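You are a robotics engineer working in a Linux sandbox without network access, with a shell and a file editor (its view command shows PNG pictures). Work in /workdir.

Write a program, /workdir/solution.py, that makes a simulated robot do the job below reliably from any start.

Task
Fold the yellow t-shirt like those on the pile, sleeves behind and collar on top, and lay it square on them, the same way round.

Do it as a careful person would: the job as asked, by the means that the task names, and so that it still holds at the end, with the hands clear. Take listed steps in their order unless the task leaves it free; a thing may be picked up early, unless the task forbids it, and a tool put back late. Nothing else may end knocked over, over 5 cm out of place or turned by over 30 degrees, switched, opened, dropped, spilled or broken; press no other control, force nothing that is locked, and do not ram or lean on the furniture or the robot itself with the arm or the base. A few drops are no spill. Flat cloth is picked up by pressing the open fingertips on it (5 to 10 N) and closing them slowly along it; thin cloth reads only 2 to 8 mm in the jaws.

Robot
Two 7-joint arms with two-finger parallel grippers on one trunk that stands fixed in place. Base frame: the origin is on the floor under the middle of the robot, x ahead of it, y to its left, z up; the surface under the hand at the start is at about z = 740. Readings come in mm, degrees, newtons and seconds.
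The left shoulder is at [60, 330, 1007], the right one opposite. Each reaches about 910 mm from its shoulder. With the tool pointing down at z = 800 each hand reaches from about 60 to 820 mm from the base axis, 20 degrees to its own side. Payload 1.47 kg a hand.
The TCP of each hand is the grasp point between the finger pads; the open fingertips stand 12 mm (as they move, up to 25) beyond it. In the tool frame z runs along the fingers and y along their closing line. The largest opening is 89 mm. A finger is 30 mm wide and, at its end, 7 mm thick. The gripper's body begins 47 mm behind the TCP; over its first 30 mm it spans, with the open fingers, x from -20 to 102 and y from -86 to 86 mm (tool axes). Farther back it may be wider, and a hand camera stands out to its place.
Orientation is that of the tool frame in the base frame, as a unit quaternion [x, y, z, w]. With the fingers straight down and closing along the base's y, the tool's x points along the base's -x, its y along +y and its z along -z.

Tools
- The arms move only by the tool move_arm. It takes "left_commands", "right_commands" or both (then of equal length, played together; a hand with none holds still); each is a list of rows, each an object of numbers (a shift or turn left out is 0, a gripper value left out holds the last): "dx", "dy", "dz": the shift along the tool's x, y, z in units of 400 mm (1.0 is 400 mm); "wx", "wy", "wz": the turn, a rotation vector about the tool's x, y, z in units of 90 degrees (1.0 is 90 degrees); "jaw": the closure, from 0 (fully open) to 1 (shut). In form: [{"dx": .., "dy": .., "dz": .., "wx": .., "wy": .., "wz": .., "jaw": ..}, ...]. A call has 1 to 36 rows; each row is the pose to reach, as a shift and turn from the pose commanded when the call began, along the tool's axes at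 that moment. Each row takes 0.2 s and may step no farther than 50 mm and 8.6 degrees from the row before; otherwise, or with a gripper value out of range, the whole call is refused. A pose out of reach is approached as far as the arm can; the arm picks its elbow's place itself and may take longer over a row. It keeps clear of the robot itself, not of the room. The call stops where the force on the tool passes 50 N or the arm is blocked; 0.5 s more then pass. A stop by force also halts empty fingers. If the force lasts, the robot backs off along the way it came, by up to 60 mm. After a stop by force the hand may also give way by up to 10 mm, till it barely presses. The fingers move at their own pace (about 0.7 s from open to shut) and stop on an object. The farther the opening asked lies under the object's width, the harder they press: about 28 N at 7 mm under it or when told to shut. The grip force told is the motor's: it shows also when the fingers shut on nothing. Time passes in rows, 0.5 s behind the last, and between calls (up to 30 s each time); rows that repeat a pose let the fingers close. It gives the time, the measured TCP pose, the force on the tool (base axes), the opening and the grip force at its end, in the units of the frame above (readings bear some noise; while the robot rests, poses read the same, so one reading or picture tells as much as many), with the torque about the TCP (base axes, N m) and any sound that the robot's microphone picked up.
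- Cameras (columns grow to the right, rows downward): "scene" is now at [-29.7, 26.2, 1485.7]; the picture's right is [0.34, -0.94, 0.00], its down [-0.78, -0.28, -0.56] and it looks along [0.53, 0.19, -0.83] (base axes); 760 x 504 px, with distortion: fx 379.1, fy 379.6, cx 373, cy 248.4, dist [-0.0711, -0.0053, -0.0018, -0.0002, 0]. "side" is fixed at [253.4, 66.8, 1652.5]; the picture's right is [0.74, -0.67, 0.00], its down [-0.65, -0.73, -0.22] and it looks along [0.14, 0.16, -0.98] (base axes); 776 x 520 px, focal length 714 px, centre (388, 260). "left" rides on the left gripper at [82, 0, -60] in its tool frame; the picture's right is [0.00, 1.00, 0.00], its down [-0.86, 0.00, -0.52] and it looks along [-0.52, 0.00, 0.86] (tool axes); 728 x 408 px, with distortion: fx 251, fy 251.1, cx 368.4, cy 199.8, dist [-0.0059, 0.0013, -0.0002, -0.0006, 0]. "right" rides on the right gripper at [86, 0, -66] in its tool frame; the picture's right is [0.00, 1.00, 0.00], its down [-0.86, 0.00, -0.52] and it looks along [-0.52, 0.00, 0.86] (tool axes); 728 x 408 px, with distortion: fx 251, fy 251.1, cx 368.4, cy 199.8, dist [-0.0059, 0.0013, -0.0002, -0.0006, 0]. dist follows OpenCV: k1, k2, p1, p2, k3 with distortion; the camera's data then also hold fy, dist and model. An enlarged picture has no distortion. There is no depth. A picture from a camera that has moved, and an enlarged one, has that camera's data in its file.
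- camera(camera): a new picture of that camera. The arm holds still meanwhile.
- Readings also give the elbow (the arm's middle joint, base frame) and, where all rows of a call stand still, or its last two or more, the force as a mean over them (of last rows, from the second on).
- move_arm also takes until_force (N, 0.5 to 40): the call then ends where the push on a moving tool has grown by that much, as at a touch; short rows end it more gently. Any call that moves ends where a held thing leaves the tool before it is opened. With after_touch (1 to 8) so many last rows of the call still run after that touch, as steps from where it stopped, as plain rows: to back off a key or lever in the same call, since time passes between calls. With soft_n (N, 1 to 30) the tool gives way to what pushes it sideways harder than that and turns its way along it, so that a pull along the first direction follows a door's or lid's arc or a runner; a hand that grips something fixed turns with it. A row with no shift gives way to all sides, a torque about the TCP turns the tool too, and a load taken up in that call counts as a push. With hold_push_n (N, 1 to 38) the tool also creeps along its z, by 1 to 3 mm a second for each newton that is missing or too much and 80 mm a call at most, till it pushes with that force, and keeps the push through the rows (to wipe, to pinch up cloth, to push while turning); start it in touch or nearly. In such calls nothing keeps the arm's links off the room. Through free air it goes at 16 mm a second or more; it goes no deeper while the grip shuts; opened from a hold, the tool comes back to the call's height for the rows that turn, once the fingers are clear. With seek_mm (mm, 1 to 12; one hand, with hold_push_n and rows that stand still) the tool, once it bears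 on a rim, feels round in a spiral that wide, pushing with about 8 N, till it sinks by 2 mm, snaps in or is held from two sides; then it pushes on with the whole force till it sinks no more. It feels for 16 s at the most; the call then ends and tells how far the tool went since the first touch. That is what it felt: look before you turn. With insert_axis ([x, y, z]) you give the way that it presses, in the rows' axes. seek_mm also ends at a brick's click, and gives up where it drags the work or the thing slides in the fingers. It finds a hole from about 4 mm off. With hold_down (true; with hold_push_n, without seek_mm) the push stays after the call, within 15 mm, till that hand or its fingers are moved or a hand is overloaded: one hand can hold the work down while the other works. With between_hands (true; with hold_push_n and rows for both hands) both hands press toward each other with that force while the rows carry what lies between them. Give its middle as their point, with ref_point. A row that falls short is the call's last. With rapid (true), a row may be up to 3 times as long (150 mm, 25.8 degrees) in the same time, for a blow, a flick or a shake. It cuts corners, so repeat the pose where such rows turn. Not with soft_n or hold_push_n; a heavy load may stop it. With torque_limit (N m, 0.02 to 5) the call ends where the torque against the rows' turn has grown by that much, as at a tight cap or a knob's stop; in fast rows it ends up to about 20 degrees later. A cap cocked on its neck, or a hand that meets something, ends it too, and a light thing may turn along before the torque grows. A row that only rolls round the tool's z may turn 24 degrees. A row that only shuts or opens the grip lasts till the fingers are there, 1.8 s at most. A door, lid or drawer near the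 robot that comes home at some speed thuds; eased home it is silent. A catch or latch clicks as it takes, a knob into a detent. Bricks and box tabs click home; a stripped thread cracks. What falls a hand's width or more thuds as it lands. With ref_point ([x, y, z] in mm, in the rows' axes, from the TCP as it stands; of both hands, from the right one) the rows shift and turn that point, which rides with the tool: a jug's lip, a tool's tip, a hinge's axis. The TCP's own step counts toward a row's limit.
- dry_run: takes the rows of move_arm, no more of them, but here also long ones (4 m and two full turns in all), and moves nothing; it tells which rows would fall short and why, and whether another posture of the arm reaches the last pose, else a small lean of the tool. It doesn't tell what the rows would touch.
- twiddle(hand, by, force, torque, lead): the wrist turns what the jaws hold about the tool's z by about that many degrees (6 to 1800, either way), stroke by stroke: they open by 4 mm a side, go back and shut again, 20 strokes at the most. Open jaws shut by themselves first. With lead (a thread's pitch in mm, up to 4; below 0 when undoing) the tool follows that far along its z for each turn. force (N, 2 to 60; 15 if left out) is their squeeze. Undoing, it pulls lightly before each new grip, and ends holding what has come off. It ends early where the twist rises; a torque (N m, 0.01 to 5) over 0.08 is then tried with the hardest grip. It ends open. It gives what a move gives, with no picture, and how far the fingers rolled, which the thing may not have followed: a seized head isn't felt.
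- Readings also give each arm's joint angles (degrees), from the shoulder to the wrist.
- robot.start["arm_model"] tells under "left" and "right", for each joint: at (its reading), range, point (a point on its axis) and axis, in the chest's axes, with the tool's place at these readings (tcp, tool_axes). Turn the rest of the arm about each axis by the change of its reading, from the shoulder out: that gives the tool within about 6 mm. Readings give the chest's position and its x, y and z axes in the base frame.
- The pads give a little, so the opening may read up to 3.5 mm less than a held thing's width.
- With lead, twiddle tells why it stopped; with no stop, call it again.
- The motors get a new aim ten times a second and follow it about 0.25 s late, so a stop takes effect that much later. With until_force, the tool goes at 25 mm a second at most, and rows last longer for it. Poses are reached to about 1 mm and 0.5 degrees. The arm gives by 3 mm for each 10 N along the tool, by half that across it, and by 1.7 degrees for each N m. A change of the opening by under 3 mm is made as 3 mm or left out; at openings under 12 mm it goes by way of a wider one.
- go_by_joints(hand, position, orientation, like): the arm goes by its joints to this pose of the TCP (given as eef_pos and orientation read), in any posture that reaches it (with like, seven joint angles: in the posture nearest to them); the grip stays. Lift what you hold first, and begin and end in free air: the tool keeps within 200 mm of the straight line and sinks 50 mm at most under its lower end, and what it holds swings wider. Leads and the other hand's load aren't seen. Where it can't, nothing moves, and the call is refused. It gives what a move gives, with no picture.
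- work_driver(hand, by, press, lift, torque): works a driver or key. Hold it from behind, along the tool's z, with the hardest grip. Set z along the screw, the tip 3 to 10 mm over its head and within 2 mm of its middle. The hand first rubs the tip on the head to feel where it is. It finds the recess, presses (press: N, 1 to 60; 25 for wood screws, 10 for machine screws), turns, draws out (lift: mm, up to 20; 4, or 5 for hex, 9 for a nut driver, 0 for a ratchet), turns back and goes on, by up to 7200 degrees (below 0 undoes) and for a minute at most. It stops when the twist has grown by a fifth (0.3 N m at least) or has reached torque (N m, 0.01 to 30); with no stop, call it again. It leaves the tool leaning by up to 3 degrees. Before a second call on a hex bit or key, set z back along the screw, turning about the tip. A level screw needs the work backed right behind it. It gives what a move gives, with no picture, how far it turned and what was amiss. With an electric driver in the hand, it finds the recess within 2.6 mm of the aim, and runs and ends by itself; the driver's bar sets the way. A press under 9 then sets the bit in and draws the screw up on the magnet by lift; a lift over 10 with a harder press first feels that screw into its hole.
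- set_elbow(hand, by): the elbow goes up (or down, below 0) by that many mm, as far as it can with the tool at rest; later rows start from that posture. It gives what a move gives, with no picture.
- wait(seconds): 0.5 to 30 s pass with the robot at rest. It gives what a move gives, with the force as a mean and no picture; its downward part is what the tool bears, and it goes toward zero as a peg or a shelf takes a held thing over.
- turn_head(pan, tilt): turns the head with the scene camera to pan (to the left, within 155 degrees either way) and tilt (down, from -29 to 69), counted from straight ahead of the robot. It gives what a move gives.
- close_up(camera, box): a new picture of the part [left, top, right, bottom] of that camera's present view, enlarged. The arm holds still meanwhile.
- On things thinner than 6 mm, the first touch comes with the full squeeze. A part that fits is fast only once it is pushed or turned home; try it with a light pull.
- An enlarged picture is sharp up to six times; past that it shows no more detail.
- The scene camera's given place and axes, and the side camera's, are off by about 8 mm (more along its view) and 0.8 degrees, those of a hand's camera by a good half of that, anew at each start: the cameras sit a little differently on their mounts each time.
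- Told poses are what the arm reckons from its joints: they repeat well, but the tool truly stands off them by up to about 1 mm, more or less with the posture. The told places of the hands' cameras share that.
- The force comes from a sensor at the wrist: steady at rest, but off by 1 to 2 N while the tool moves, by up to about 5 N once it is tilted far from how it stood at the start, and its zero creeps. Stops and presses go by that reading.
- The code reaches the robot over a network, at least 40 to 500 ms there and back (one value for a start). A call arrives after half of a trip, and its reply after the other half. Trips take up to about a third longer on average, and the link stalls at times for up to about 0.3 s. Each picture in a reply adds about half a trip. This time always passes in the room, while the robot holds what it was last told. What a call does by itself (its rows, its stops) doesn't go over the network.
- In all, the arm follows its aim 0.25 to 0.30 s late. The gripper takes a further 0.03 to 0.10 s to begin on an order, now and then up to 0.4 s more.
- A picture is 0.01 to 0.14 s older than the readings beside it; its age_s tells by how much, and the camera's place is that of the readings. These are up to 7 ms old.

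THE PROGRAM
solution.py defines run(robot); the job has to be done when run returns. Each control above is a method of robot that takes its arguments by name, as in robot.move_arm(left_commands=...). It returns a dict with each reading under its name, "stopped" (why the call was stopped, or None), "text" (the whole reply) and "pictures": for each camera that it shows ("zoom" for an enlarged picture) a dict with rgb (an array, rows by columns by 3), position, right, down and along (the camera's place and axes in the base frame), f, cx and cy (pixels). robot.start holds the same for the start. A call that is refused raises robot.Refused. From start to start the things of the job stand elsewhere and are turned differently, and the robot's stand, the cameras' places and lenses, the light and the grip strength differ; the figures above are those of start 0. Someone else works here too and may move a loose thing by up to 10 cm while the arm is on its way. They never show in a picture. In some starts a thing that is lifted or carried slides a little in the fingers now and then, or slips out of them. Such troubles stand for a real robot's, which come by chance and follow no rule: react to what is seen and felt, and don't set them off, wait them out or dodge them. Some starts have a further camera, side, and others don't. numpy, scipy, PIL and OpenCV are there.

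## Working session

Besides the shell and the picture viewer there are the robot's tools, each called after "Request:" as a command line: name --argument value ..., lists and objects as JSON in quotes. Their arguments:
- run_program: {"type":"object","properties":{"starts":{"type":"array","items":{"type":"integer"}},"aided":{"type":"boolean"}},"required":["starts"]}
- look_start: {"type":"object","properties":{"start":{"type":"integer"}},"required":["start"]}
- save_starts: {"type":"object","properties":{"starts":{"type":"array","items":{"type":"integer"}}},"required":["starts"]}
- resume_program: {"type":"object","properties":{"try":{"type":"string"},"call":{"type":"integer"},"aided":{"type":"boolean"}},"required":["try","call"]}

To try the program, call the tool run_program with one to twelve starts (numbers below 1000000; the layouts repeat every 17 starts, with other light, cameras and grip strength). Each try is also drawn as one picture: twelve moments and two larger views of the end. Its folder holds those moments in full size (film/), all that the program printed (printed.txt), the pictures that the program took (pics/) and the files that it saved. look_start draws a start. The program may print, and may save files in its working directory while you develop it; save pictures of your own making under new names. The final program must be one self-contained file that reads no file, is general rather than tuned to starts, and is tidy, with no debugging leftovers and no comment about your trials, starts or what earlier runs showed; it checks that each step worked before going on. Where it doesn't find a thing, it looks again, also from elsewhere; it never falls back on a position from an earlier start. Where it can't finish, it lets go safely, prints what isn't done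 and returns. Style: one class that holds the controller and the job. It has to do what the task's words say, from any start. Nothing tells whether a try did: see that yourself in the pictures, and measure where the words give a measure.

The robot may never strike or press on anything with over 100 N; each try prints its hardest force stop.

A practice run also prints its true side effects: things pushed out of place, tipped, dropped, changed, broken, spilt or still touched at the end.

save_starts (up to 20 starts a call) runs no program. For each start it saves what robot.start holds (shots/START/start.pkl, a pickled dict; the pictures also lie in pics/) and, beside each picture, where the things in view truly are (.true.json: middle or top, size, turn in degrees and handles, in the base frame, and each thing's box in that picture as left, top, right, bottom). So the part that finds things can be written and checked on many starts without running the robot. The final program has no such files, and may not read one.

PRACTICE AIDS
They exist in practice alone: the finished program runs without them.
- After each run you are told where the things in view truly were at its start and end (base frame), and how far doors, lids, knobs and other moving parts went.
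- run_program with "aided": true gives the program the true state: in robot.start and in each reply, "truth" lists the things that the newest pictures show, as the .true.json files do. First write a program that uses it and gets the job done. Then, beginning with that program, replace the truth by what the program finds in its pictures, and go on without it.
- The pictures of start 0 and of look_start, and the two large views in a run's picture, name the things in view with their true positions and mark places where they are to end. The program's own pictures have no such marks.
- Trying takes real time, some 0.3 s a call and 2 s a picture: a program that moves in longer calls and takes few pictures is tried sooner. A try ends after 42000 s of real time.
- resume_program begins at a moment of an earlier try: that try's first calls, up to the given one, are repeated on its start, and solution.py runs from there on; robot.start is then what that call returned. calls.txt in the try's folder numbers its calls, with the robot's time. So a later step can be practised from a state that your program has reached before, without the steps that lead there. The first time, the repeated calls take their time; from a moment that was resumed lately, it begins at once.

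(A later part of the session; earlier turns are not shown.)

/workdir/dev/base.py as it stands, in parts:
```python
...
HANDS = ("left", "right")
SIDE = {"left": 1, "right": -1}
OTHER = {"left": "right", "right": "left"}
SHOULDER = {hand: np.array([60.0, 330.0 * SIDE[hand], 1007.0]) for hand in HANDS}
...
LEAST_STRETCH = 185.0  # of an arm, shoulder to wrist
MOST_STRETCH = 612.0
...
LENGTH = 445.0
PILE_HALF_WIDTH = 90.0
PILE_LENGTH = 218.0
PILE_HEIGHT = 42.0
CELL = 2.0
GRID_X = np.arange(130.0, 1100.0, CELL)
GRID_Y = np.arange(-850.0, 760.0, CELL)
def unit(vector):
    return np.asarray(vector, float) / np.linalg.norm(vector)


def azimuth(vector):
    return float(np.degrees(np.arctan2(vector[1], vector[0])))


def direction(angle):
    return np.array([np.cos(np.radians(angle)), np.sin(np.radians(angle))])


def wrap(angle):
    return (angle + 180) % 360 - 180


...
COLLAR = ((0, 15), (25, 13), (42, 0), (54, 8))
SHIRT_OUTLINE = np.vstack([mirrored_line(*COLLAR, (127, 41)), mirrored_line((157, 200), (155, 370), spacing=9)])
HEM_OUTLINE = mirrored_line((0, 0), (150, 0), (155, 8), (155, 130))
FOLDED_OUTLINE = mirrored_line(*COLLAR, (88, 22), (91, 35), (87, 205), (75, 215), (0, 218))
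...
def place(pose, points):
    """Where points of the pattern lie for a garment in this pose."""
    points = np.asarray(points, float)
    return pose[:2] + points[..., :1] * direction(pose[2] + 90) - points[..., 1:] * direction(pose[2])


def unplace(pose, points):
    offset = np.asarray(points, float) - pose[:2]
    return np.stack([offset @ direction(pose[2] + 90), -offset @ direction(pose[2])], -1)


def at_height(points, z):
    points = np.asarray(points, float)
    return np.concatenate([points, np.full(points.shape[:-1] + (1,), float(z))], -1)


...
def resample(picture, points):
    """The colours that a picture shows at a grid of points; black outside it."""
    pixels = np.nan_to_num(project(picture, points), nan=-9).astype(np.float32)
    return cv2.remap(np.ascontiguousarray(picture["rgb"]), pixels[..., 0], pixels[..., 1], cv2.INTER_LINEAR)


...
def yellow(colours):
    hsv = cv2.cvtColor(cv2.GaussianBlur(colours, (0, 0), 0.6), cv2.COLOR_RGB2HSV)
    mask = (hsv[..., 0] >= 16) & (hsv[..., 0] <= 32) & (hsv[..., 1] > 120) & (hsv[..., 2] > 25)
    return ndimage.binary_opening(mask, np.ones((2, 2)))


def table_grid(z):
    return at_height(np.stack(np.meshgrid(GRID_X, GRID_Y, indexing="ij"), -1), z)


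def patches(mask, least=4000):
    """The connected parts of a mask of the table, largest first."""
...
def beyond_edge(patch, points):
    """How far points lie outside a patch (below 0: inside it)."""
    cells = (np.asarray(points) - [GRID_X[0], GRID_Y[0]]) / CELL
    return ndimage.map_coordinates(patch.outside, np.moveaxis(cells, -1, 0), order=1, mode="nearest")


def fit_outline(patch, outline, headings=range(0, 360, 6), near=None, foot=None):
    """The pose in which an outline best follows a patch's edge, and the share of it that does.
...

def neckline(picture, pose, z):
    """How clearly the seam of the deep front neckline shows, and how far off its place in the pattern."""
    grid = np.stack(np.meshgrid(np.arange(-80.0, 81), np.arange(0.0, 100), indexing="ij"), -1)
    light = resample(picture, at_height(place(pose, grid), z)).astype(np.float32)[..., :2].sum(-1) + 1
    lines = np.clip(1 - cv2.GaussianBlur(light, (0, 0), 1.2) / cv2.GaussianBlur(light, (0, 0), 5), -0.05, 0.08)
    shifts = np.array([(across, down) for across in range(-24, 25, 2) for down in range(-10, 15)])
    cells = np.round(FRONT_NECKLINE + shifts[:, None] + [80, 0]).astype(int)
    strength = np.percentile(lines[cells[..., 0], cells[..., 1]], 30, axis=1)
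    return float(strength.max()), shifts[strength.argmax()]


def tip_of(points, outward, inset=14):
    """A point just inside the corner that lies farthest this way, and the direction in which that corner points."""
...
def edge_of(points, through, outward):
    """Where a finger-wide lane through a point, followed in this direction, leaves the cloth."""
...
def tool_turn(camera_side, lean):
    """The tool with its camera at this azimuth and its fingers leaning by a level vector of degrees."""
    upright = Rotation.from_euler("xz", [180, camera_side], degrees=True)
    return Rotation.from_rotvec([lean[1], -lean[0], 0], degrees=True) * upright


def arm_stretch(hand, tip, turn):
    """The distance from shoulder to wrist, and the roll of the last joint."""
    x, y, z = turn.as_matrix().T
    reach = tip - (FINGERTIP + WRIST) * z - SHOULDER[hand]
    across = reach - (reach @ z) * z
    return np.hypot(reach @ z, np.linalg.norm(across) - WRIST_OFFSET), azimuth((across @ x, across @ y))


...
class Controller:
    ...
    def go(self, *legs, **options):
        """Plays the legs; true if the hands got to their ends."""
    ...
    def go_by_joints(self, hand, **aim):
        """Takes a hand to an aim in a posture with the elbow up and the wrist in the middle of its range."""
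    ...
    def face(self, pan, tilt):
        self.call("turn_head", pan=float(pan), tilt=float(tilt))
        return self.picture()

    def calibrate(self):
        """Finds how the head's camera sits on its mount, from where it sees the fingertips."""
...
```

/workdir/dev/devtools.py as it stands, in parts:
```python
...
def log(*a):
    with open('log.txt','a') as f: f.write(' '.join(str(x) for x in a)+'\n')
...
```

```bash
cd /workdir; cat dev/ghost.py dev/t_ghost.py; cat dev/fake.py | head -80; cat dev/seq.py dev/placed.py dev/meas.py; tail -45 runs/013_start6/log.txt | cut -c1-170
```

```text
"""Runs the job's motions with made-up sightings of the cloth."""
from devtools import *
def polygon(P):
    m=np.zeros((len(GRID_X),len(GRID_Y)),np.uint8); cv2.fillPoly(m,[((np.array(P)-[GRID_X[0],GRID_Y[0]])/CELL)[:,::-1].round().astype(np.int32)],1); return patches(m>0)[0]
def sym(*h): return list(h)+[(-a,d) for a,d in h[::-1]]
T=sym(*COLLAR,(127,41),(240,103),(192,187),(157,180),(155,435))
class Ghost(Traced,Job):
    lays=0; necks=0; real=False
    def holds(s,*hands): return all(s.aim[h]['gap']==0 and s.took.get(h) for h in hands)
    took={}
    def pinch(s,spots,**k):
        s.took=dict(s.took,**{h:True for h in spots}); return super().pinch(spots,**k)
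    def shows_front(s,*a): s.necks+=1; return s.necks==1
    def trace(s,what,*a):
        if what not in('look','hanging','hands'): log('  ',what,*a)
    def look(s,name='',z=4):
        log('   look',name); l=s.aim['left']['xy']; r=s.aim['right']['xy']; pose=np.array([max(s.front-5,275),s.lane,180.])
        if name=='heap': c=place(s.pile,(-270,110)); return polygon([c+direction(a)*(125 if a==150 else 85) for a in range(0,360,15)])
        if name=='rope': return polygon([l,l+[-100,-300],l+[-280,-380],l+[-200,-120]])
        if name=='swap': x=max(s.front+175,480); return polygon([(x-155,32),(x+155,32),(x+155,-200),(x-155,-200)])
        if name=='laid':
            s.lays+=1
            if s.lays==1: return polygon([l,r,r+[-300,130]])
            if s.lays==2: return polygon(place(np.array([l[0]-340,s.lane,180]),sym((155,0),(155,270),(240,270),(240,340))))
            return polygon(place(pose,T))
        if name in('flat','hems'): return polygon(place(pose,T))
        return polygon(place(pose,sym(*COLLAR,(90,25),(90,435 if name=='sleeves' else 228))))
import sys,os,json; sys.path[:0]=['/workdir/dev']; os.makedirs('/tmp/f',exist_ok=True); os.chdir('/tmp/f'); open('log.txt','w')
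from ghost import *; import fake
class G(Ghost):
    def calibrate(s): pass
    def find_pile(s,p,near=None): c=[x for x in s.state['truth'] if 'folded' in x['name']][0]['centre']; return np.array([c[0]+103,c[1],1.])
    def find_front_edge(s,p): return s.pile[0]-295
for a in sys.argv[1:]:
    n,v=a.split(':',1); log('=====',a); g=G(fake.Fake(int(n))); g.V=json.loads(v); g.work()
"""Kinematic stand-in for the robot, to catch refused rows, unreachable poses and crashes before a real try."""
import pickle, json, sys, numpy as np, cv2
from scipy.spatial.transform import Rotation as Rot
sys.path.insert(0,'/workdir/dev')
from kin import Arm
class Fake:
    class Refused(Exception): pass
    def __init__(s,n):
        s.start=pickle.load(open(f'/workdir/shots/{n}/start.pkl','rb')); s.start['truth']=json.load(open(f'/workdir/shots/{n}/pics/000_scene.true.json'))['things']
        s.st={k:v for k,v in s.start.items() if k not in('pictures','arm_model')}; s.st['text']=''
        s.arm={h:Arm(s.start['arm_model'][h],np.array(s.start['chest position'])) for h in('left','right')}
    def reply(s,**k): return dict(s.st,pictures={},**k)
    def put(s,h,p,R,q0=None):
        q,e1,e2=s.arm[h].ik(p,R.as_matrix(),s.st[h+'_joint angles'] if q0 is None else q0,rest=0.0)
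        s.st[h+'_joint angles']=q.tolist(); s.st[h+'_eef_pos']=list(np.round(p,1)); s.st[h+'_orientation']=list(R.as_quat())
        if e1>2 or e2>1: s.st['text']+=f'SHORT {h} {np.round(p)} {e1:.0f} {e2:.0f} q {np.round(q)}\n'
    def move_arm(s,left_commands=None,right_commands=None,rapid=False,**k):
        s.st['text']=''
        for h,rows in(('left',left_commands),('right',right_commands)):
            if not rows: continue
            assert len(rows)<=36
            p0=np.array(s.st[h+'_eef_pos']);R0=Rot.from_quat(s.st[h+'_orientation']); pp,Rp=p0,R0
            for r in rows:
                p=p0+R0.apply([400*r.get(a,0) for a in('dx','dy','dz')]); R=R0*Rot.from_rotvec([90*r.get(a,0) for a in('wx','wy','wz')],degrees=True)
                f=3 if rapid else 1
                if np.linalg.norm(p-pp)>50*f or np.degrees((Rp.inv()*R).magnitude())>8.6*f: raise s.Refused(f'{h} step')
                s.put(h,p,R); pp,Rp=p,R
            s.st[h+'_finger_gap']=max(2,89*(1-rows[-1]['jaw'])); n=len(rows)
        s.st['t']=round(s.st['t']+0.2*n+0.8,1); return s.reply()
    def go_by_joints(s,hand,position,orientation,like): s.st['text']=''; s.put(hand,np.array(position),Rot.from_quat(orientation),like); return s.reply()
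    def turn_head(s,**k): return s.reply()
    def wait(s,**k): return s.reply()
    def camera(s,camera): return dict(text='',stopped=None,pictures={camera:s.start['pictures'][camera]})
    def close_up(s,camera,box): return dict(text='',stopped=None,pictures={'zoom':s.start['pictures'][camera]})
import sys,glob; sys.path.insert(0,'/workdir/dev')
import views, tops, placed
from mont import mont
ims=[];ls=[]
for d in sys.argv[3:]:
    fs=sorted(glob.glob(d+'/v*.pkl')); i=([k for k,f in enumerate(fs) if 'flat' in f] or [-1])[-1]+1
    for f in fs[i:]:
        n=f.split('/')[-1][4:-4]
        ims.append(tops.show(f,170,754) if n=='half' else placed.show(f,800) if n=='placed' else views.show(f) if n in('grip','hang','wrist') else tops.show(f,275,746)); ls.append(d.split('start')[-1]+' '+f.split('/')[-1][:-4])
mont(ims,'/workdir/dev/view/m.png',int(sys.argv[1]),int(sys.argv[2]),ls)
import sys,glob,pickle,os,re; sys.path.insert(0,'/workdir/dev')
from job import *; from mont import mont
def show(f,z=793):
    p,t,st=pickle.load(open(f,'rb'))
    pl=[x for x in t if 'folded' in x['name']]
    if pl: c=max(pl,key=lambda x:x['centre'][2])['centre']
    else: c=[float(v) for v in re.search(r'ready \[[^\]]*\] \[([^\]]*)\]',open(os.path.dirname(f)+'/log.txt').read()).group(1).split()]; c[0]-=103
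    h=170; k=1.5
    g=np.stack(np.meshgrid(c[0]+h-np.arange(2*h*k)/k,c[1]+h-np.arange(2*h*k)/k,indexing='ij'),-1)
    im=resample(p,at_height(g,z))[:,:,::-1].copy()
    px=lambda P:(int((c[1]+h-P[1])*k),int((c[0]+h-P[0])*k))
    cv2.rectangle(im,px((c[0]+109,c[1]+92)),px((c[0]-114,c[1]-92)),(255,0,0),1)
    sh=[x for x in t if x['name']=='yellow t-shirt']
    for P,col in zip(sh[0]['own_corners']+[sh[0]['neck']],[(255,0,0),(255,0,0),(0,0,255),(0,0,255),(0,200,0)]): cv2.circle(im,px(P),3,col,-1)
    return im
if __name__=='__main__':
    fs=[f for pat in sys.argv[3:] for f in sorted(glob.glob(pat))]
    mont([show(f) for f in fs],'/workdir/dev/view/m.png',int(sys.argv[1]),int(sys.argv[2]),[f.split('/')[1]+' '+os.path.basename(f)[:-4] for f in fs])
import sys,glob,pickle; sys.path.insert(0,'/workdir/dev')
from job import *
np.set_printoptions(precision=0,suppress=True,linewidth=200)
def cloth(f,z=744):
    p,t,st=pickle.load(open(f,'rb')); sh=[x for x in t if x['name']=='yellow t-shirt'][0]
    ps=patches(yellow(resample(p,table_grid(z)))); return min(ps,key=lambda q:beyond_edge(q,[sh['centre'][:2]])[0])
def profile(c,pose,rows=(30,50,80,120,160,200,240,300,360,410)):
    a,d=unplace(pose,c.points).T
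    return ' '.join(f'{r}:{a[abs(d-r)<4].min():.0f}/{a[abs(d-r)<4].max():.0f}' for r in rows if (abs(d-r)<4).any())+f' | top {d[abs(a)<60].min():.0f} end '+' '.join(f'{d[abs(a-k)<5].max():.0f}' for k in(-60,0,60) if (abs(a-k)<5).any())
if __name__=='__main__':
  for d in sys.argv[1:]:
    fs=sorted(glob.glob(d+'/v*.pkl')); i=[k for k,f in enumerate(fs) if 'flat' in f][0]
    pose=fit_outline(cloth(fs[i]),SHIRT_OUTLINE,range(150,211,6))[0]; print(d,pose)
    for f in fs[i:]:
        if any(k in f for k in('flat','side','half','hems','sleeves')): print('  ',f.split('/')[-1][4:-4].ljust(11),profile(cloth(f,744 if 'flat' in f else 748),pose))
      r [ 717.5 -190.5   20.7] F [-0.2, 0.0, 0.0] gap 34.8 0.0 q [7, 50, 3, 74, 9, 54, 7]
#19 move_arm rows 11 wall 70/634 t=117.1
      l [738.3 -41.3   6.3] F [-0.9, -0.5, 7.0] gap 3.5 28.1 q [22, 63, 10, 59, -7, 40, 26]
      r [ 719.8 -184.8    3.9] F [-1.6, 0.9, 7.7] gap 3.5 27.7 q [7, 53, 4, 73, 9, 53, 7]
   pinched {'left': np.float64(2.0), 'right': np.float64(3.0)}
   half 17
#20 move_arm rows 11 wall 74/707 t=120.2
      l [438.7 -16.1  28.4] F [0.0, -0.3, 1.2] gap 3.5 28.1 q [33, 17, 8, 136, -17, 9, 52]
      r [ 438.  -169.5   23.1] F [-0.3, 0.6, 1.0] gap 3.5 27.8 q [11, 7, 9, 144, 19, 26, 6]
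#21 move_arm rows 9 wall 38/746 t=123.7
      l [331.3 499.5 260.7] F [0.1, -0.1, -0.3] gap 21.6 0.1 q [-3, -34, -23, 136, -13, 77, 1]
      r [ 327.2 -620.   260. ] F [0.0, 0.3, 0.0] gap 21.6 0.2 q [-18, -18, -25, 124, -8, 73, -20]
   view 4 half
   pinch {'left': (array([532., -27.]), 86, array([-13.,  -9.])), 'right': (array([ 528., -165.]), 86, array([-11.,  11.]))}
#23 move_arm rows 8 wall 28/777 t=127.8
      l [534.6 -25.7  30. ] F [0.8, -0.1, 0.0] gap 44.3 0.2 q [23, 41, 11, 89, 8, 57, 113]
      r [ 529.9 -165.2   32.5] F [-0.3, 0.0, -0.4] gap 44.0 0.1 q [13, 25, 0, 112, 17, 52, -84]
#24 move_arm rows 12 wall 90/867 t=131.6
      l [529.7 -32.   10. ] F [0.7, 1.2, 8.0] gap 6.5 21.5 q [23, 42, 11, 90, 8, 55, 113]
      r [ 526.6 -160.8   10.5] F [-0.6, 0.1, 8.5] gap 8.1 22.9 q [13, 28, 1, 113, 17, 48, -85]
   pinched {'left': np.float64(6.7), 'right': np.float64(7.2)}
   view 5 grip
   length 229 0
#26 move_arm rows 11 wall 100/982 t=136.0
      l [360.2 -18.7 287.1] F [-0.2, -0.2, -0.2] gap 5.7 19.3 q [27, -10, 17, 116, 11, 68, 127]
      r [ 358.4 -151.6  287.8] F [0.1, 0.1, -0.5] gap 6.8 19.8 q [17, -30, 6, 132, 12, 75, -67]
   view 6 wrist
   view 7 hang
#29 move_arm rows 15 wall 85/1089 t=141.2
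      l [624.1 334.1 294.1] F [0.2, -0.1, 0.0] gap 5.7 18.9 q [2, 18, -9, 79, 13, 84, 82]
      r [625.3 199.1 298.2] F [-0.6, 0.2, -0.1] gap 6.5 18.5 q [32, 38, 15, 61, -2, 51, -48]
   view 8 wrist
   view 9 hang
#32 move_arm rows 7 wall 52/1161 t=144.7
      l [509.2 333.9 192.8] F [0.1, 0.2, 0.1] gap 5.7 18.5 q [4, -10, -8, 133, 12, 49, 78]
      r [508.6 199.7 193.2] F [-0.2, 0.6, -0.2] gap 6.5 19.2 q [42, 34, 12, 76, -9, 56, -35]
   view 10 wrist
   view 11 hang
#35 move_arm rows 7 wall 69/1255 t=148.2
      l [380.  334.8  58.1] F [-0.6, 0.0, 2.3] gap 5.7 18.8 q [8, -22, -14, 171, 22, 17, 64]
      r [381.1 199.5  59.6] F [-0.4, 0.7, 1.4] gap 6.5 19.1 q [64, 28, -3, 112, -41, 24, 7]
#36 move_arm rows 11 wall 54/1309 t=151.4
      l [331.2 500.4 259.5] F [0.6, -0.1, -0.4] gap 21.6 0.0 q [3, -36, -27, 136, -16, 78, 4]
      r [ 327.  -619.5  258.6] F [-0.1, 0.4, 0.1] gap 21.6 0.1 q [18, -30, -53, 123, -24, 78, -6]
   view 12 placed
```

```bash
cd /workdir; cp dev/job.py dev/job_013.py; cat > dev/job.py <<'EOF'
from base import *

PARK = {"left": dict(xy=(330, 500), z=260, side=20.0, lean=(0, 0)),
        "right": dict(xy=(330, -620), z=260, side=-20.0, lean=(0, 0))}
HEAD_POSES = ((0, 55), (30, 55), (-30, 55), (0, 42))
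REACH = 830.0
LAST_ATTEMPT = 600.0  # s


class Job(Controller):
    V = {}
    on_pile = False

    def trace(self, *words):
        pass

    def require(self, condition, trouble):
        if not condition:
            raise RuntimeError(trouble)

    def doubt(self, condition, trouble):
        if not condition:
            self.trace("DOUBT", trouble)

    # ---- looking ----

    def find_pile(self, picture, near=None, least=0.52):
        """The pose of the pile's top shirt, or None."""
        eye, top = picture["position"], self.table + PILE_HEIGHT - 6

        def foot(points):
            return eye[:2] + (points - eye[:2]) * (eye[2] - top) / (eye[2] - self.table - 10)

        best = None
        for patch in patches(yellow(resample(picture, table_grid(top))), 25000):
            if near is not None and beyond_edge(patch, place(near, [(0, PILE_LENGTH / 2)]))[0] > 60:
                continue
            turns = [range(a - 42, a + 43, 6) for a in (0, 90, 180, 270)] if near is None else [near[2] + np.arange(-30, 31, 6)]
            for headings in turns:
                pose, share = fit_outline(patch, FOLDED_OUTLINE, headings, near, foot)
                score = share + (10 * min(neckline(picture, pose, top + 4)[0], 0.03) if near is None else 0)
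                if share > least and (best is None or score > best[0]):
                    best = score, pose
        self.trace("pile", best and (round(best[0], 2), best[1].round(1)))
        return None if best is None else best[1]

    def track_pile(self, picture):
        pile = None if self.on_pile else self.find_pile(picture, self.pile, least=0.7)
        if pile is not None:
            self.pile = pile

    def find_front_edge(self, picture):
        """How far ahead the table begins."""
        colours = resample(picture, table_grid(self.table))[:, (GRID_Y > -250) & (GRID_Y < self.pile[1])]
        lab = cv2.cvtColor(cv2.GaussianBlur(colours, (0, 0), 0.8), cv2.COLOR_RGB2LAB).astype(float)
        change = np.percentile(np.linalg.norm((lab[6:] - lab[:-6]) * [1, 3, 3], axis=-1), 30, axis=1)
        ahead = GRID_X[3:-3]
        change[ahead > place(self.pile, FOLDED_OUTLINE)[:, 0].min()] = 0
        return ahead[change > 0.5 * change.max()].max() + 2

    def yellow_beside_pile(self, picture, z, margin, pile_height):
        """What shows yellow at this height over the table, but for the pile with a margin round it."""
        grid, eye = table_grid(self.table + z), picture["position"]
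        rim = place(self.pile, [(across * (PILE_HALF_WIDTH + margin), down)
                                for across in (-1, 1) for down in (-margin, PILE_LENGTH + margin)])
        rim = np.vstack([eye[:2] + (rim - eye[:2]) * (eye[2] - self.table - z) / (eye[2] - self.table - height)
                         for height in (0, pile_height)])
        hidden = np.zeros(grid.shape[:2], np.uint8)
        cv2.fillConvexPoly(hidden, cv2.convexHull(((rim - grid[0, 0, :2]) / CELL)[:, ::-1].astype(np.int32)), 1)
        on_table = (grid[..., 0] > self.front - 40) & (grid[..., 0] < self.front + 700) & (grid[..., 1] < self.pile[1] + 150)
        return yellow(resample(picture, grid)) & on_table & (hidden == 0)

    def pile_picture(self):
        return self.picture(at_height(place(self.pile, [(across, down) for across in (-200, 200) for down in (-110, 330)]),
                                      self.table + PILE_HEIGHT))

    def look(self, name="", z=4):
        """The loose shirt as a patch of the table; where it doesn't show, the head looks round."""
        picture = self.picture([(x, y, self.table) for x in (self.front - 40, self.front + 620)
                                for y in (self.lane - 480, self.pile[1] + 170)])
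        self.track_pile(picture)
        self.trace("look", name, picture)
        found = patches(self.yellow_beside_pile(picture, z, 13, PILE_HEIGHT))
        if not found:
            for pan, tilt in HEAD_POSES:
                found = found or patches(self.yellow_beside_pile(self.face(pan, tilt), z, 13, PILE_HEIGHT))
            self.face(*HEAD_POSES[0])
        self.require(found, "the loose shirt is not to be seen on the table")
        return found[0]

    def front_neckline(self, pose, z):
        """How far off its place in the pattern the front neckline shows, or None."""
        picture = self.picture(at_height(place(pose, [(a, d) for a in (-130, 130) for d in (-40, 150)]), self.table + z))
        strength, shift = neckline(picture, pose, self.table + z)
        self.trace("look", "neck", picture)
        self.trace("neckline", round(strength, 3), shift)
        return shift if strength > 0.025 else None

    def takeable(self, cloth, hand):
        """The points of the cloth that lie on the table, in this hand's reach and clear of the pile."""
        across, down = unplace(self.pile, cloth.points).T
        clear = (abs(across) > PILE_HALF_WIDTH + 25) | (abs(down - PILE_LENGTH / 2) > PILE_LENGTH / 2 + 25)
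        near = np.linalg.norm(cloth.points - SHOULDER[hand][:2], axis=1) < REACH
        points = cloth.points[clear & near & (cloth.points[:, 0] > self.front + 4)]
        self.require(len(points) > 200, "the shirt lies out of reach")
        return points

    # ---- handling cloth ----

    def park(self, *first, hands=HANDS):
        return self.go(*first, {"step": 130, **{hand: PARK[hand] for hand in hands}})

    def grip_for(self, hand, xy, outward, tilt, side, slack):
        """The camera's side and the lean with which a hand closes along a direction, its outer finger lower."""
        tip = np.r_[xy, self.table + 6]
        choices = sorted((abs(off) + 0.8 * abs(lean) + 0.25 * abs(wrap(outward + off + flip - side)), off, flip, lean)
                         for off in range(-slack, slack + 1, 5) for flip in (90, -90) for lean in range(-20, 51, 5))
        for _, off, flip, lean in choices:
            camera_side = outward + off + flip
            lean = lean * direction(camera_side) - tilt * direction(outward + off)
            stretch, roll = arm_stretch(hand, tip, tool_turn(camera_side, lean))
            if LEAST_STRETCH <= stretch <= MOST_STRETCH and abs(roll) < 140:
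                return dict(side=camera_side, lean=lean)
        return dict(side=azimuth(tip - SHOULDER[hand]), lean=(0, 0))

    def pinch(self, spots, gap=26, tilt=6, thickness=6, over=80, push=7, slack=40, grips=None):
        """Pinches the cloth; spots gives each hand its place, its outer finger's side and its camera's best side."""
        above = {hand: dict(grips[hand] if grips else self.grip_for(hand, xy, outward, tilt, side, slack), xy=xy, z=over, gap=gap)
                 for hand, (xy, outward, side) in spots.items()}
        self.trace("pinch", {hand: (np.round(a["xy"]), round(a["side"]), np.round(a["lean"])) for hand, a in above.items()})
        self.go({"step": 130, **above}, {"step": 50, **{hand: dict(z=thickness + 3) for hand in spots}})
        if any(np.linalg.norm(self.tip(hand)[:2] - above[hand]["xy"]) > 12 or self.aim[hand]["z"] > thickness + 30 for hand in spots):
            return False
        last = self.V.get("last", 15)
        gaps = [gap] * 3 + list(np.linspace(gap, last, 2 + int((gap - last) / 7))) + [0] * 3
        self.go(*({hand: dict(xy=self.aim[hand]["xy"] + 0.6 * (-1) ** k * direction(self.aim[hand]["side"]), gap=opening)
                   for hand in spots} for k, opening in enumerate(gaps)), hold_push_n=push)
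        self.trace("pinched", {hand: round(self.aim[hand]["z"], 1) for hand in spots})
        return self.holds(*spots)

    def letting_go(self, hands, sweep=None):
        """The legs that open the hands, brush the held edge flat and lift clear."""
        legs = [{hand: dict(gap=22, z=self.aim[hand]["z"] + rise) for hand in hands} for rise in (0.7, 1.5)]
        if sweep:
            legs.append({"step": 20, **{hand: dict(xy=self.aim[hand]["xy"] + sweep[hand]) for hand in hands}})
        return legs + [{"step": 45, **self.raised(hands, 70)}]

    def pair(self, middle, width, z, bearing=90, **more):
        """Aims for both hands, with the left one in this direction from the right."""
        return {hand: dict(xy=np.asarray(middle) + SIDE[hand] * width / 2 * direction(bearing), z=z,
                           **{key: value[hand] if isinstance(value, dict) else value for key, value in more.items()})
                for hand in HANDS}

    def width(self):
        return float(np.linalg.norm(self.tip("left") - self.tip("right")))

    def bearing(self):
        return azimuth(self.tip("left") - self.tip("right"))

    def raised(self, hands, by):
        return {hand: dict(z=self.aim[hand]["z"] + by) for hand in hands}

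    def turn_over(self, targets, z):
        """Carries what the hands hold in an arc to these places."""
        starts = {hand: self.aim[hand] for hand in targets}
        way = max(np.linalg.norm(targets[hand] - starts[hand]["xy"]) for hand in targets)
        count = max(4, int(np.ceil(way * 1.5 / 42)))
        legs = []
        for k in range(1, count + 1):
            along, up = (1 - np.cos(np.pi * k / count)) / 2, np.sin(np.pi * k / count)
            legs.append({hand: dict(xy=aim["xy"] + (targets[hand] - aim["xy"]) * along,
                                    z=aim["z"] + (z - aim["z"]) * k / count + 0.38 * way * up) for hand, aim in starts.items()})
        self.go(*legs)
        return self.holds(*targets)

    def put_down(self):
        """Lays what the hands still hold on the free part of the table, and takes them away."""
        held = [hand for hand in HANDS if self.holds(hand)]
        if any(self.aim[hand]["z"] > 35 for hand in held):
            free = [hand for hand in HANDS if hand not in held]
            if free:
                self.park(self.raised(free, 40), hands=free)
            offset = np.array([self.front + 120, self.lane]) - np.mean([self.aim[hand]["xy"] for hand in held], 0)
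            offset[0] += max(0, 420 - self.front - 120)
            self.go({"step": 60, **{hand: dict(z=max(self.aim[hand]["z"], 380)) for hand in held}},
                    {"step": 80, **{hand: dict(xy=self.aim[hand]["xy"] + offset) for hand in held}},
                    {"step": 60, **{hand: dict(xy=self.aim[hand]["xy"] + offset + [170, 0], z=30) for hand in held}})
            self.on_pile = False
        self.park(*self.letting_go(HANDS))

    # ---- spreading ----

    def draw_out(self, hand, xy, way, thickness=12):
        """Takes the shirt by one spot, lets it hang and lays it out behind the hand."""
        if not self.pinch({hand: (xy, way + 90, -60 * SIDE[hand])}, gap=24, tilt=0, thickness=thickness, over=130, slack=90):
            return False
        x = max(self.front, 330)
        start, end = (np.array([[x, -380], [x + 340, 75]]) if hand == "left" else np.array([[x, -10], [x + 340, -440]]))
        self.go(self.raised([hand], 90), {"step": 100, hand: dict(xy=start, z=530, side=-100 * SIDE[hand], lean=(0, 0))}, {"rows": 1},
                {"step": 60, hand: dict(xy=(start + end) / 2, z=280, side=-115 * SIDE[hand], lean=(0, 0))},
                {"step": 60, hand: dict(xy=end, z=20, side=-125 * SIDE[hand], lean=(0, 0))})
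        return self.holds(hand)

    def take_far_corner(self, hand, cloth, outward):
        xy, way = tip_of(self.takeable(cloth, hand), outward)
        return self.pinch({hand: (xy, way + 90, -90)}, gap=26, tilt=0, thickness=8, slack=90)

    def take_by_two_corners(self, cloth):
        """Draws the shirt out with one hand and takes its far end with the other."""
        middle = cloth.points.mean(0)
        hand = "left" if np.linalg.norm(middle - SHOULDER["left"][:2]) < 700 else "right"
        points = self.takeable(cloth, hand)
        farthest = points[np.argmax(np.linalg.norm(points - middle, axis=1))]
        if not self.draw_out(hand, *tip_of(points, unit(farthest - middle), 12)):
            return False
        cloth, held = self.look("rope"), self.tip(hand)[:2]
        farthest = cloth.points[np.argmax(np.linalg.norm(cloth.points - held, axis=1))]
        return self.take_far_corner(OTHER[hand], cloth, unit(farthest - held))

    def hang_and_lay(self, length, free_end, sides, width=None):
        """Lets the shirt hang taut from both hands and lays it down away from the robot, drawing it smooth."""
        x0, x1 = max(free_end - 75, 215), free_end + length
        lean = (-max(0, (330 - x0) / 5), 0)
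        self.go(self.raised(HANDS, 50),
                {"step": 85, **self.pair((x0, self.lane), width or self.width() - 10, length + 25, side=sides, lean=lean)})
        if width is None and self.holds(*HANDS):
            self.go({"step": 5, **self.pair((x0, self.lane), max(self.width() + 10, 495), length + 25)}, until_force=2.0)
        self.trace("hang", round(self.width()))
        self.require(self.holds(*HANDS), "the shirt slipped out of the fingers")
        self.trace("hanging")
        width = self.width() - 4
        self.go({"step": 48, **self.pair((x0 + 0.42 * (x1 - x0), self.lane), width, 0.64 * length, lean=(0, 0))},
                {"step": 48, **self.pair((x1 - 18, self.lane), width, 32, lean=(-20, 0))},
                self.pair((x1, self.lane), width, 6, lean=(-20, 0)))
        self.require(self.holds(*HANDS), "the shirt slipped out of the fingers")

    def bring_hem_near(self):
        """Trades corners till the shirt lies with its hem stretched toward the robot; gives the cloth and the hem's pose."""
        last = None
        for _ in range(4):
            self.hang_and_lay(350, max(self.front + 40, 330), -90)
            cloth = self.look("laid")
            hem, square = fit_outline(cloth, HEM_OUTLINE, range(138, 223, 6))
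            self.trace("fits", np.round(hem), round(square, 2))
            if square > 0.78:
                self.go(*self.letting_go(HANDS))
                return cloth, hem
            corner = tip_of(cloth.points, direction(180))[0]
            nearest = min(HANDS, key=lambda hand: np.linalg.norm(self.tip(hand)[:2] - corner))
            last = OTHER[last] if last else nearest
            self.go(*self.letting_go([last]))
            self.require(self.take_far_corner(last, cloth, direction(180)), "the pinch at a corner missed")
        self.require(False, "the hem would not come to lie straight")

    def take_hem(self, cloth, hem):
        """Pinches both ends of the hem; where it points at the robot, the left hand takes the far one."""
        sideways = abs(wrap(hem[2] - 90)) < 45
        signs = sorted((-1, 1), key=lambda sign: -place(hem, (sign, 0))[0 if sideways else 1])
        spots = {}
        for hand, sign in zip(HANDS, signs):
            if self.V.get("hem") == "side":
                end = edge_of(cloth.points, place(hem, (sign * 132, 60)), hem[2])
                outward = hem[2] + sign * 90
                edge = None if end is None else edge_of(cloth.points, end - 22 * direction(hem[2]), outward)
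                inset, side = 5, -90 if sideways else 0
            else:
                outward = hem[2]
                edge = edge_of(cloth.points, place(hem, (sign * self.V.get("hem_across", 143), 60)), outward)
                inset, side = self.V.get("hem_inset", 10), 0 if sideways else -90
            if edge is None:
                return False
            spots[hand] = (edge - inset * direction(outward), outward, side)
        return self.pinch(spots, gap=2 * inset + 16)

    def seize_hem(self, cloth, hem):
        """Takes the hem, looking again after a pinch that missed."""
        for _ in range(3):
            if self.take_hem(cloth, hem):
                return
            self.park(*self.letting_go(HANDS))
            cloth = self.look("again")
            hem, square = fit_outline(cloth, HEM_OUTLINE, hem[2] + np.arange(-30, 31, 6), near=hem)
            self.require(square > 0.7, "the hem no longer lies straight")
        self.require(False, "the pinches at the hem missed")

    def hem_sides(self):
        return {hand: self.aim[hand]["side"] + 90 - self.bearing() for hand in HANDS}

    def brush_hem(self):
        bearing = self.bearing()
        if self.V.get("hem") == "side":
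            return {hand: 22 * SIDE[hand] * direction(bearing) for hand in HANDS}
        return {hand: 30 * direction(bearing - 90) for hand in HANDS}

    def swap_hands(self, width):
        """Lays the hem down pointing at the robot, so that each hand can take the other's corner."""
        x, sides = max(self.front + 175, 480), self.hem_sides()

        def at(y, z, turn):
            return self.pair((x, y), width, z, 90 + turn, side={hand: sides[hand] + turn for hand in HANDS}, lean=(0, 0))

        self.go(self.raised(HANDS, 50), {"step": 85, **at(-230, LENGTH + 10, 0)}, {"step": 60, **at(-210, 330, 50)},
                {"step": 60, **at(-100, 140, 70)}, {"step": 50, **at(0, 30, 90)}, at(20, 6, 90))
        self.require(self.holds(*HANDS), "the shirt slipped out of the fingers")
        self.park(*self.letting_go(HANDS, self.brush_hem()))
        return self.look("swap"), np.array([x, 35, 90.0])

    def spread_out(self):
        """Gets the shirt to lie flat on its front with its collar to the robot; gives the cloth and its pose."""
        cloth = self.look("heap")
        hem, square = fit_outline(cloth, HEM_OUTLINE)
        if square < 0.9 or abs(wrap(hem[2] + 90)) < 45:
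            self.require(self.take_by_two_corners(cloth), "the pinch at a corner missed")
            cloth, hem = self.bring_hem_near()
        for _ in range(4):
            self.seize_hem(cloth, hem)
            side = self.V.get("hem") == "side"
            width = self.width() + (0 if side else 10)
            self.hang_and_lay(LENGTH - (22 if side else 18), max(self.front + 8, 275), self.hem_sides(), width)
            cloth = self.look("laid")
            pose, flat = fit_outline(cloth, SHIRT_OUTLINE, range(150, 211, 6))
            self.trace("fits", np.round(pose), round(flat, 2))
            if flat > 0.6 and self.front_neckline(pose, 4) is not None:
                cloth, hem = self.swap_hands(width)
                continue
            self.park(*self.letting_go(HANDS, self.brush_hem()))
            cloth = self.look("flat")
            pose, flat = fit_outline(cloth, SHIRT_OUTLINE, range(150, 211, 6), near=pose)
            sleeves = self.margins(cloth, pose, (40, 205))
            hem, square = fit_outline(cloth, HEM_OUTLINE, range(-30, 31, 6))
            self.trace("flat", np.round(pose), round(flat, 2), sleeves, np.round(hem), round(square, 2))
            if flat > 0.8 and min(sleeves.values()) > 180:
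                return cloth, pose
            self.require(square > 0.6, "the shirt would not lie flat")
        self.require(False, "the shirt would not lie flat")

    # ---- folding ----

    def margins(self, cloth, pose, rows):
        """How far the cloth reaches out on each hand's side within these rows of the pattern."""
        across, down = unplace(pose, cloth.points).T
        across = across[(down > rows[0]) & (down < rows[1])]
        self.require(len(across) > 100, "the shirt has shifted")
        return {hand: round(np.percentile(-SIDE[hand] * across, 99.7)) for hand in HANDS}

    def fold_edges(self, cloth, pose, hands, rows, slant, fold_at, height, shift=0):
        """Pinches what lies farthest out on these hands' sides within rows of the pattern, and folds it in."""
        down = unplace(pose, cloth.points)[:, 1]
        points = cloth.points[(down > rows[0]) & (down < rows[1])]
        spots = {}
        for hand in hands:
            outward = pose[2] - SIDE[hand] * (90 + slant)
            reach = points @ direction(outward)
            edge = edge_of(points, points[reach > reach.max() - 14].mean(0), outward)
            self.require(edge is not None, "the shirt's edge is ragged")
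            spots[hand] = (edge - 5 * direction(outward), outward, 0)
        self.pinch(spots)
        for order, hand in enumerate(hands):
            inward = SIDE[hand] * direction(pose[2] + 90)
            if self.holds(hand):
                beyond = -SIDE[hand] * unplace(pose, self.aim[hand]["xy"])[0] - fold_at
                self.trace("fold", hand, round(beyond))
                self.turn_over({hand: self.aim[hand]["xy"] + inward * (2 * beyond - 22) + shift * direction(pose[2])},
                               height[order])
            self.park(*self.letting_go([hand], {hand: inward * 25} if self.holds(hand) else None), hands=[hand])

    def fold_sides(self, cloth, pose):
        """Folds the sides onto the back, first at the hem, then with the sleeves."""
        for rows, slant, fold_at, height, shift, most in (
                ((365, 400), 0, self.V.get("hem_at", 72), (10, 10), self.V.get("hem_shift", 0), 125),
                ((40, 225), 25, self.V.get("sleeve_at", 80), (12, 17), self.V.get("sleeve_shift", 0), 125)):
            for attempt in range(4):
                margins = self.margins(cloth, pose, rows)
                self.trace("margins", rows, margins)
                hands = [hand for hand in HANDS if margins[hand] > most]
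                if not hands:
                    break
                self.require(attempt < 3, "the sides would not stay folded")
                self.fold_edges(cloth, pose, hands, rows, slant, fold_at, height, shift)
                cloth = self.look("sides", 6)
        return cloth

    def fold_in_half(self, cloth, pose):
        """Brings the hem up to the shoulders."""
        for _ in range(3):
            across, down = unplace(pose, cloth.points).T
            top = np.percentile(down[abs(across) < 60], 0.3)
            spots = {}
            for hand in HANDS:
                outward = pose[2] - SIDE[hand] * 90
                lane = down[abs(SIDE[hand] * across + 55) < 12]
                self.require(len(lane) > 100, "the shirt has shifted")
                edge = edge_of(cloth.points, place(pose, (0, np.percentile(lane, 99.5) - 20)), outward)
                self.require(edge is not None, "the shirt's edge is ragged")
                spots[hand] = (edge - 9 * direction(outward), outward, 0)
            if self.pinch(spots, gap=34, tilt=10, thickness=12, slack=20):
                break
            self.park(*self.letting_go(HANDS))
            cloth = self.look("strip", 6)
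        self.require(self.holds(*HANDS), "the pinches at the hem missed")
        targets = {}
        for hand in HANDS:
            across, down = unplace(pose, self.aim[hand]["xy"])
            targets[hand] = place(pose, (across + 4 * np.sign(across), 2 * (top + PILE_LENGTH) - down + self.V.get("loop", 59)))
        self.trace("half", round(top))
        self.require(self.turn_over(targets, 28), "the hem slipped out of the fingers")
        self.park(*self.letting_go(HANDS))

    # ---- stacking ----

    def splayed(self, lean, bearing):
        return {hand: np.asarray(lean) - SIDE[hand] * 10 * direction(bearing) for hand in HANDS}

    def straighten(self):
        for hand in HANDS:
            if abs(self.state[hand + "_joint angles"][2]) > 40:
                self.go_by_joints(hand, **PARK[hand])

    def take_fold(self, pose):
        """Pinches the folded shirt at both ends of its fold; gives its length."""
        gap, outward = self.V.get("gap", 44), pose[2] + 180
        self.straighten()
        for _ in range(3):
            cloth = self.look("half", 14)
            across, down = unplace(pose, cloth.points).T
            middle = np.percentile(across[down > down.max() - 50], [0.5, 99.5]).mean()
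            edges = {hand: edge_of(cloth.points, place(pose, (middle - SIDE[hand] * 69, 100)), outward) for hand in HANDS}
            self.require(all(edge is not None for edge in edges.values()), "the folded shirt is too narrow")
            length = np.mean([unplace(pose, edge)[1] for edge in edges.values()]) - np.percentile(down[abs(across) < 60], 0.3)
            self.trace("length", round(length), round(middle), np.percentile(across, [0.2, 99.8]).round(), round(np.ptp(down)),
                       round(fit_outline(cloth, FOLDED_OUTLINE, [pose[2]])[1], 2))
            leans = self.splayed(-12 * direction(outward), pose[2] - 90)
            if self.pinch({hand: (edge - (gap / 2 - 9) * direction(outward), outward, 0) for hand, edge in edges.items()},
                          gap=gap, thickness=20, push=8, grips={hand: dict(side=pose[2] - 90, lean=leans[hand]) for hand in HANDS}):
                self.trace("hands")
                return length
            self.park(*self.letting_go(HANDS))
        self.require(False, "the pinches at the fold missed")

    def stack(self, pose):
        """Lets the folded shirt hang from its fold and lays it on the pile, collar end first and front up."""
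        length = self.take_fold(pose)
        width, bearing = self.width() + 6, self.bearing()
        start = (self.aim["left"]["xy"] + self.aim["right"]["xy"]) / 2
        hanging, toward = length - 5, direction(pose[2])
        clear = hanging + PILE_HEIGHT + 25
        upright = self.splayed((0, 0), bearing)
        self.go({"step": 35, **self.pair(start + 0.3 * hanging * toward, width, 0.55 * hanging, bearing)},
                {"step": 35, **self.pair(start + 0.75 * hanging * toward, width, hanging, bearing, lean=upright)},
                {"step": 35, **self.pair(start + 0.75 * hanging * toward, width, clear, bearing, lean=upright)})
        self.require(self.holds(*HANDS), "the folded shirt slipped out of the fingers")
        picture = self.pile_picture()
        self.trace("look", "pile", picture)
        self.track_pile(picture)
        ahead = direction(self.pile[2])

        def at(down, z, lean=0):
            return {"step": 32, **self.pair(place(self.pile, (0, down)), width, PILE_HEIGHT + z, self.pile[2] + 90,
                                            lean=self.splayed(lean * ahead, self.pile[2] + 90), side=self.pile[2] + 90)}

        end = 94.5 + length / 2
        self.on_pile = True
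        self.go(at(-25, clear - PILE_HEIGHT), {"rows": 1})
        self.require(self.holds(*HANDS), "the folded shirt slipped out of the fingers")
        self.trace("hanging")
        self.go(at(-25, hanging - 18), at(0.4 * hanging, 0.66 * hanging, 10), at(end - 16, 40, 25), at(end, 12, 25))
        sweep = self.V.get("last_sweep", 0)
        self.park(*self.letting_go(HANDS, {hand: -ahead * sweep for hand in HANDS} if sweep else None))

    def check_stack(self):
        picture = self.pile_picture()
        self.trace("look", "placed", picture)
        overhang = [round(sum(patch.area for patch in patches(self.yellow_beside_pile(picture, 55, margin, 62), 40)))
                    for margin in (10, 15, 20, 25)]
        shift = self.front_neckline(self.pile, 62)
        self.trace("overhang", overhang, shift)

    # ---- the job ----

    def get_ready(self):
        self.go_by_joints("right", xy=(480, -480), z=135)
        self.go_by_joints("left", xy=(600, 200), z=165)
        self.face(*HEAD_POSES[0])
        self.calibrate()
        self.park()
        picture = self.picture()
        self.pile = self.find_pile(picture)
        for pan, tilt in HEAD_POSES[1:]:
            if self.pile is None:
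                self.pile = self.find_pile(self.face(pan, tilt))
                picture = self.face(*HEAD_POSES[0])
        self.require(self.pile is not None, "the pile is not to be seen")
        self.front = self.find_front_edge(picture)
        self.lane = min(place(self.pile, FOLDED_OUTLINE)[:, 1].min() - 280, 0)
        self.trace("look", "survey", picture)
        self.trace("ready", self.mount.round(2), self.pile.round(1), self.front, self.lane)

    def attempt(self):
        cloth, pose = self.spread_out()
        self.fold_in_half(self.fold_sides(cloth, pose), pose)
        self.stack(pose)
        self.check_stack()

    def work(self):
        self.get_ready()
        while self.state["t"] < self.V.get("until", LAST_ATTEMPT) and not self.on_pile:
            try:
                return self.attempt()
            except RuntimeError as trouble:
                self.trace("TROUBLE", trouble)
                self.put_down()
EOF
cat > dev/ghost.py <<'EOF'
"""Runs the job's motions with made-up sightings of the cloth."""
from devtools import *
def polygon(P):
    m=np.zeros((len(GRID_X),len(GRID_Y)),np.uint8); cv2.fillPoly(m,[((np.array(P)-[GRID_X[0],GRID_Y[0]])/CELL)[:,::-1].round().astype(np.int32)],1); return patches(m>0)[0]
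def sym(*h): return list(h)+[(-a,d) for a,d in h[::-1]]
T=sym(*COLLAR,(127,41),(240,103),(192,187),(157,180),(155,440))
class Ghost(Traced,Job):
    lays=0; necks=0; real=False; sides=0; flats=0
    def holds(s,*hands): return all(s.aim[h]['gap']==0 and s.took.get(h) for h in hands)
    took={}
    def pinch(s,spots,**k):
        s.took=dict(s.took,**{h:True for h in spots}); return super().pinch(spots,**k)
    def front_neckline(s,*a): s.necks+=1; return np.zeros(2) if s.necks==1 else None
    def trace(s,what,*a):
        if what not in('look','hanging','hands'): log('  ',what,*a)
    def look(s,name='',z=4):
        log('   look',name); l=s.aim['left']['xy']; r=s.aim['right']['xy']; pose=np.array([max(s.front+2,275),s.lane,180.])
        if name=='heap': c=place(s.pile,(-s.V.get('off',270),110)); return polygon([c+direction(a)*(125 if a==150 else 85) for a in range(0,360,15)])
        if name=='rope': return polygon([l,l+[-100,-300],l+[-280,-380],l+[-200,-120]] if s.holds('left') else [r,r+[-100,300],r+[-280,380],r+[-200,120]])
        if name=='swap': x=max(s.front+175,480); return polygon([(x-155,32),(x+155,32),(x+155,-200),(x-155,-200)])
        if name=='laid':
            s.lays+=1
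            if s.lays==1: return polygon([l,r,r+[-300,130]])
            if s.lays==2: return polygon(place(np.array([l[0]-340,s.lane,180]),sym((155,0),(155,270),(240,270),(240,340))))
            return polygon(place(pose,T))
        if name=='flat':
            s.flats+=1
            return polygon(place(pose,T if s.flats>1 else sym(*COLLAR,(127,41),(157,180),(155,440))))
        if name=='sides':
            s.sides+=1
            if s.sides==1: return polygon(place(pose,sym(*COLLAR,(127,41),(240,103),(192,187),(157,180),(90,350),(80,440))))
        return polygon(place(pose,sym(*COLLAR,(90,25),(85,440 if name=='sides' else 215))))
EOF
sed -i 's/def find_pile(s,p,near=None)/def find_pile(s,p,near=None,least=0)/' dev/t_ghost.py
python3 dev/t_ghost.py '7:{"hem":"side"}' '10:{"hem":"side"}' '0:{"hem":"side"}' '7:{}' '10:{}' '1:{"off":550}' 2>&1 | tail -20; grep -E "=====|SHORT|REFUSED|TROUBLE|NOT THERE|overhang" /tmp/f/log.txt | cut -c1-220
```

```text
===== 7:{"hem":"side"}
   overhang [24732, 24732, 24732, 24732] None
===== 10:{"hem":"side"}
   overhang [26772, 26772, 26772, 26772] None
===== 0:{"hem":"side"}
   overhang [26108, 26108, 26108, 26108] None
===== 7:{}
   overhang [24732, 24732, 24732, 24732] None
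===== 10:{}
   overhang [26772, 26772, 26772, 26772] None
===== 1:{"off":550}
   overhang [26764, 26764, 26764, 26764] None
```

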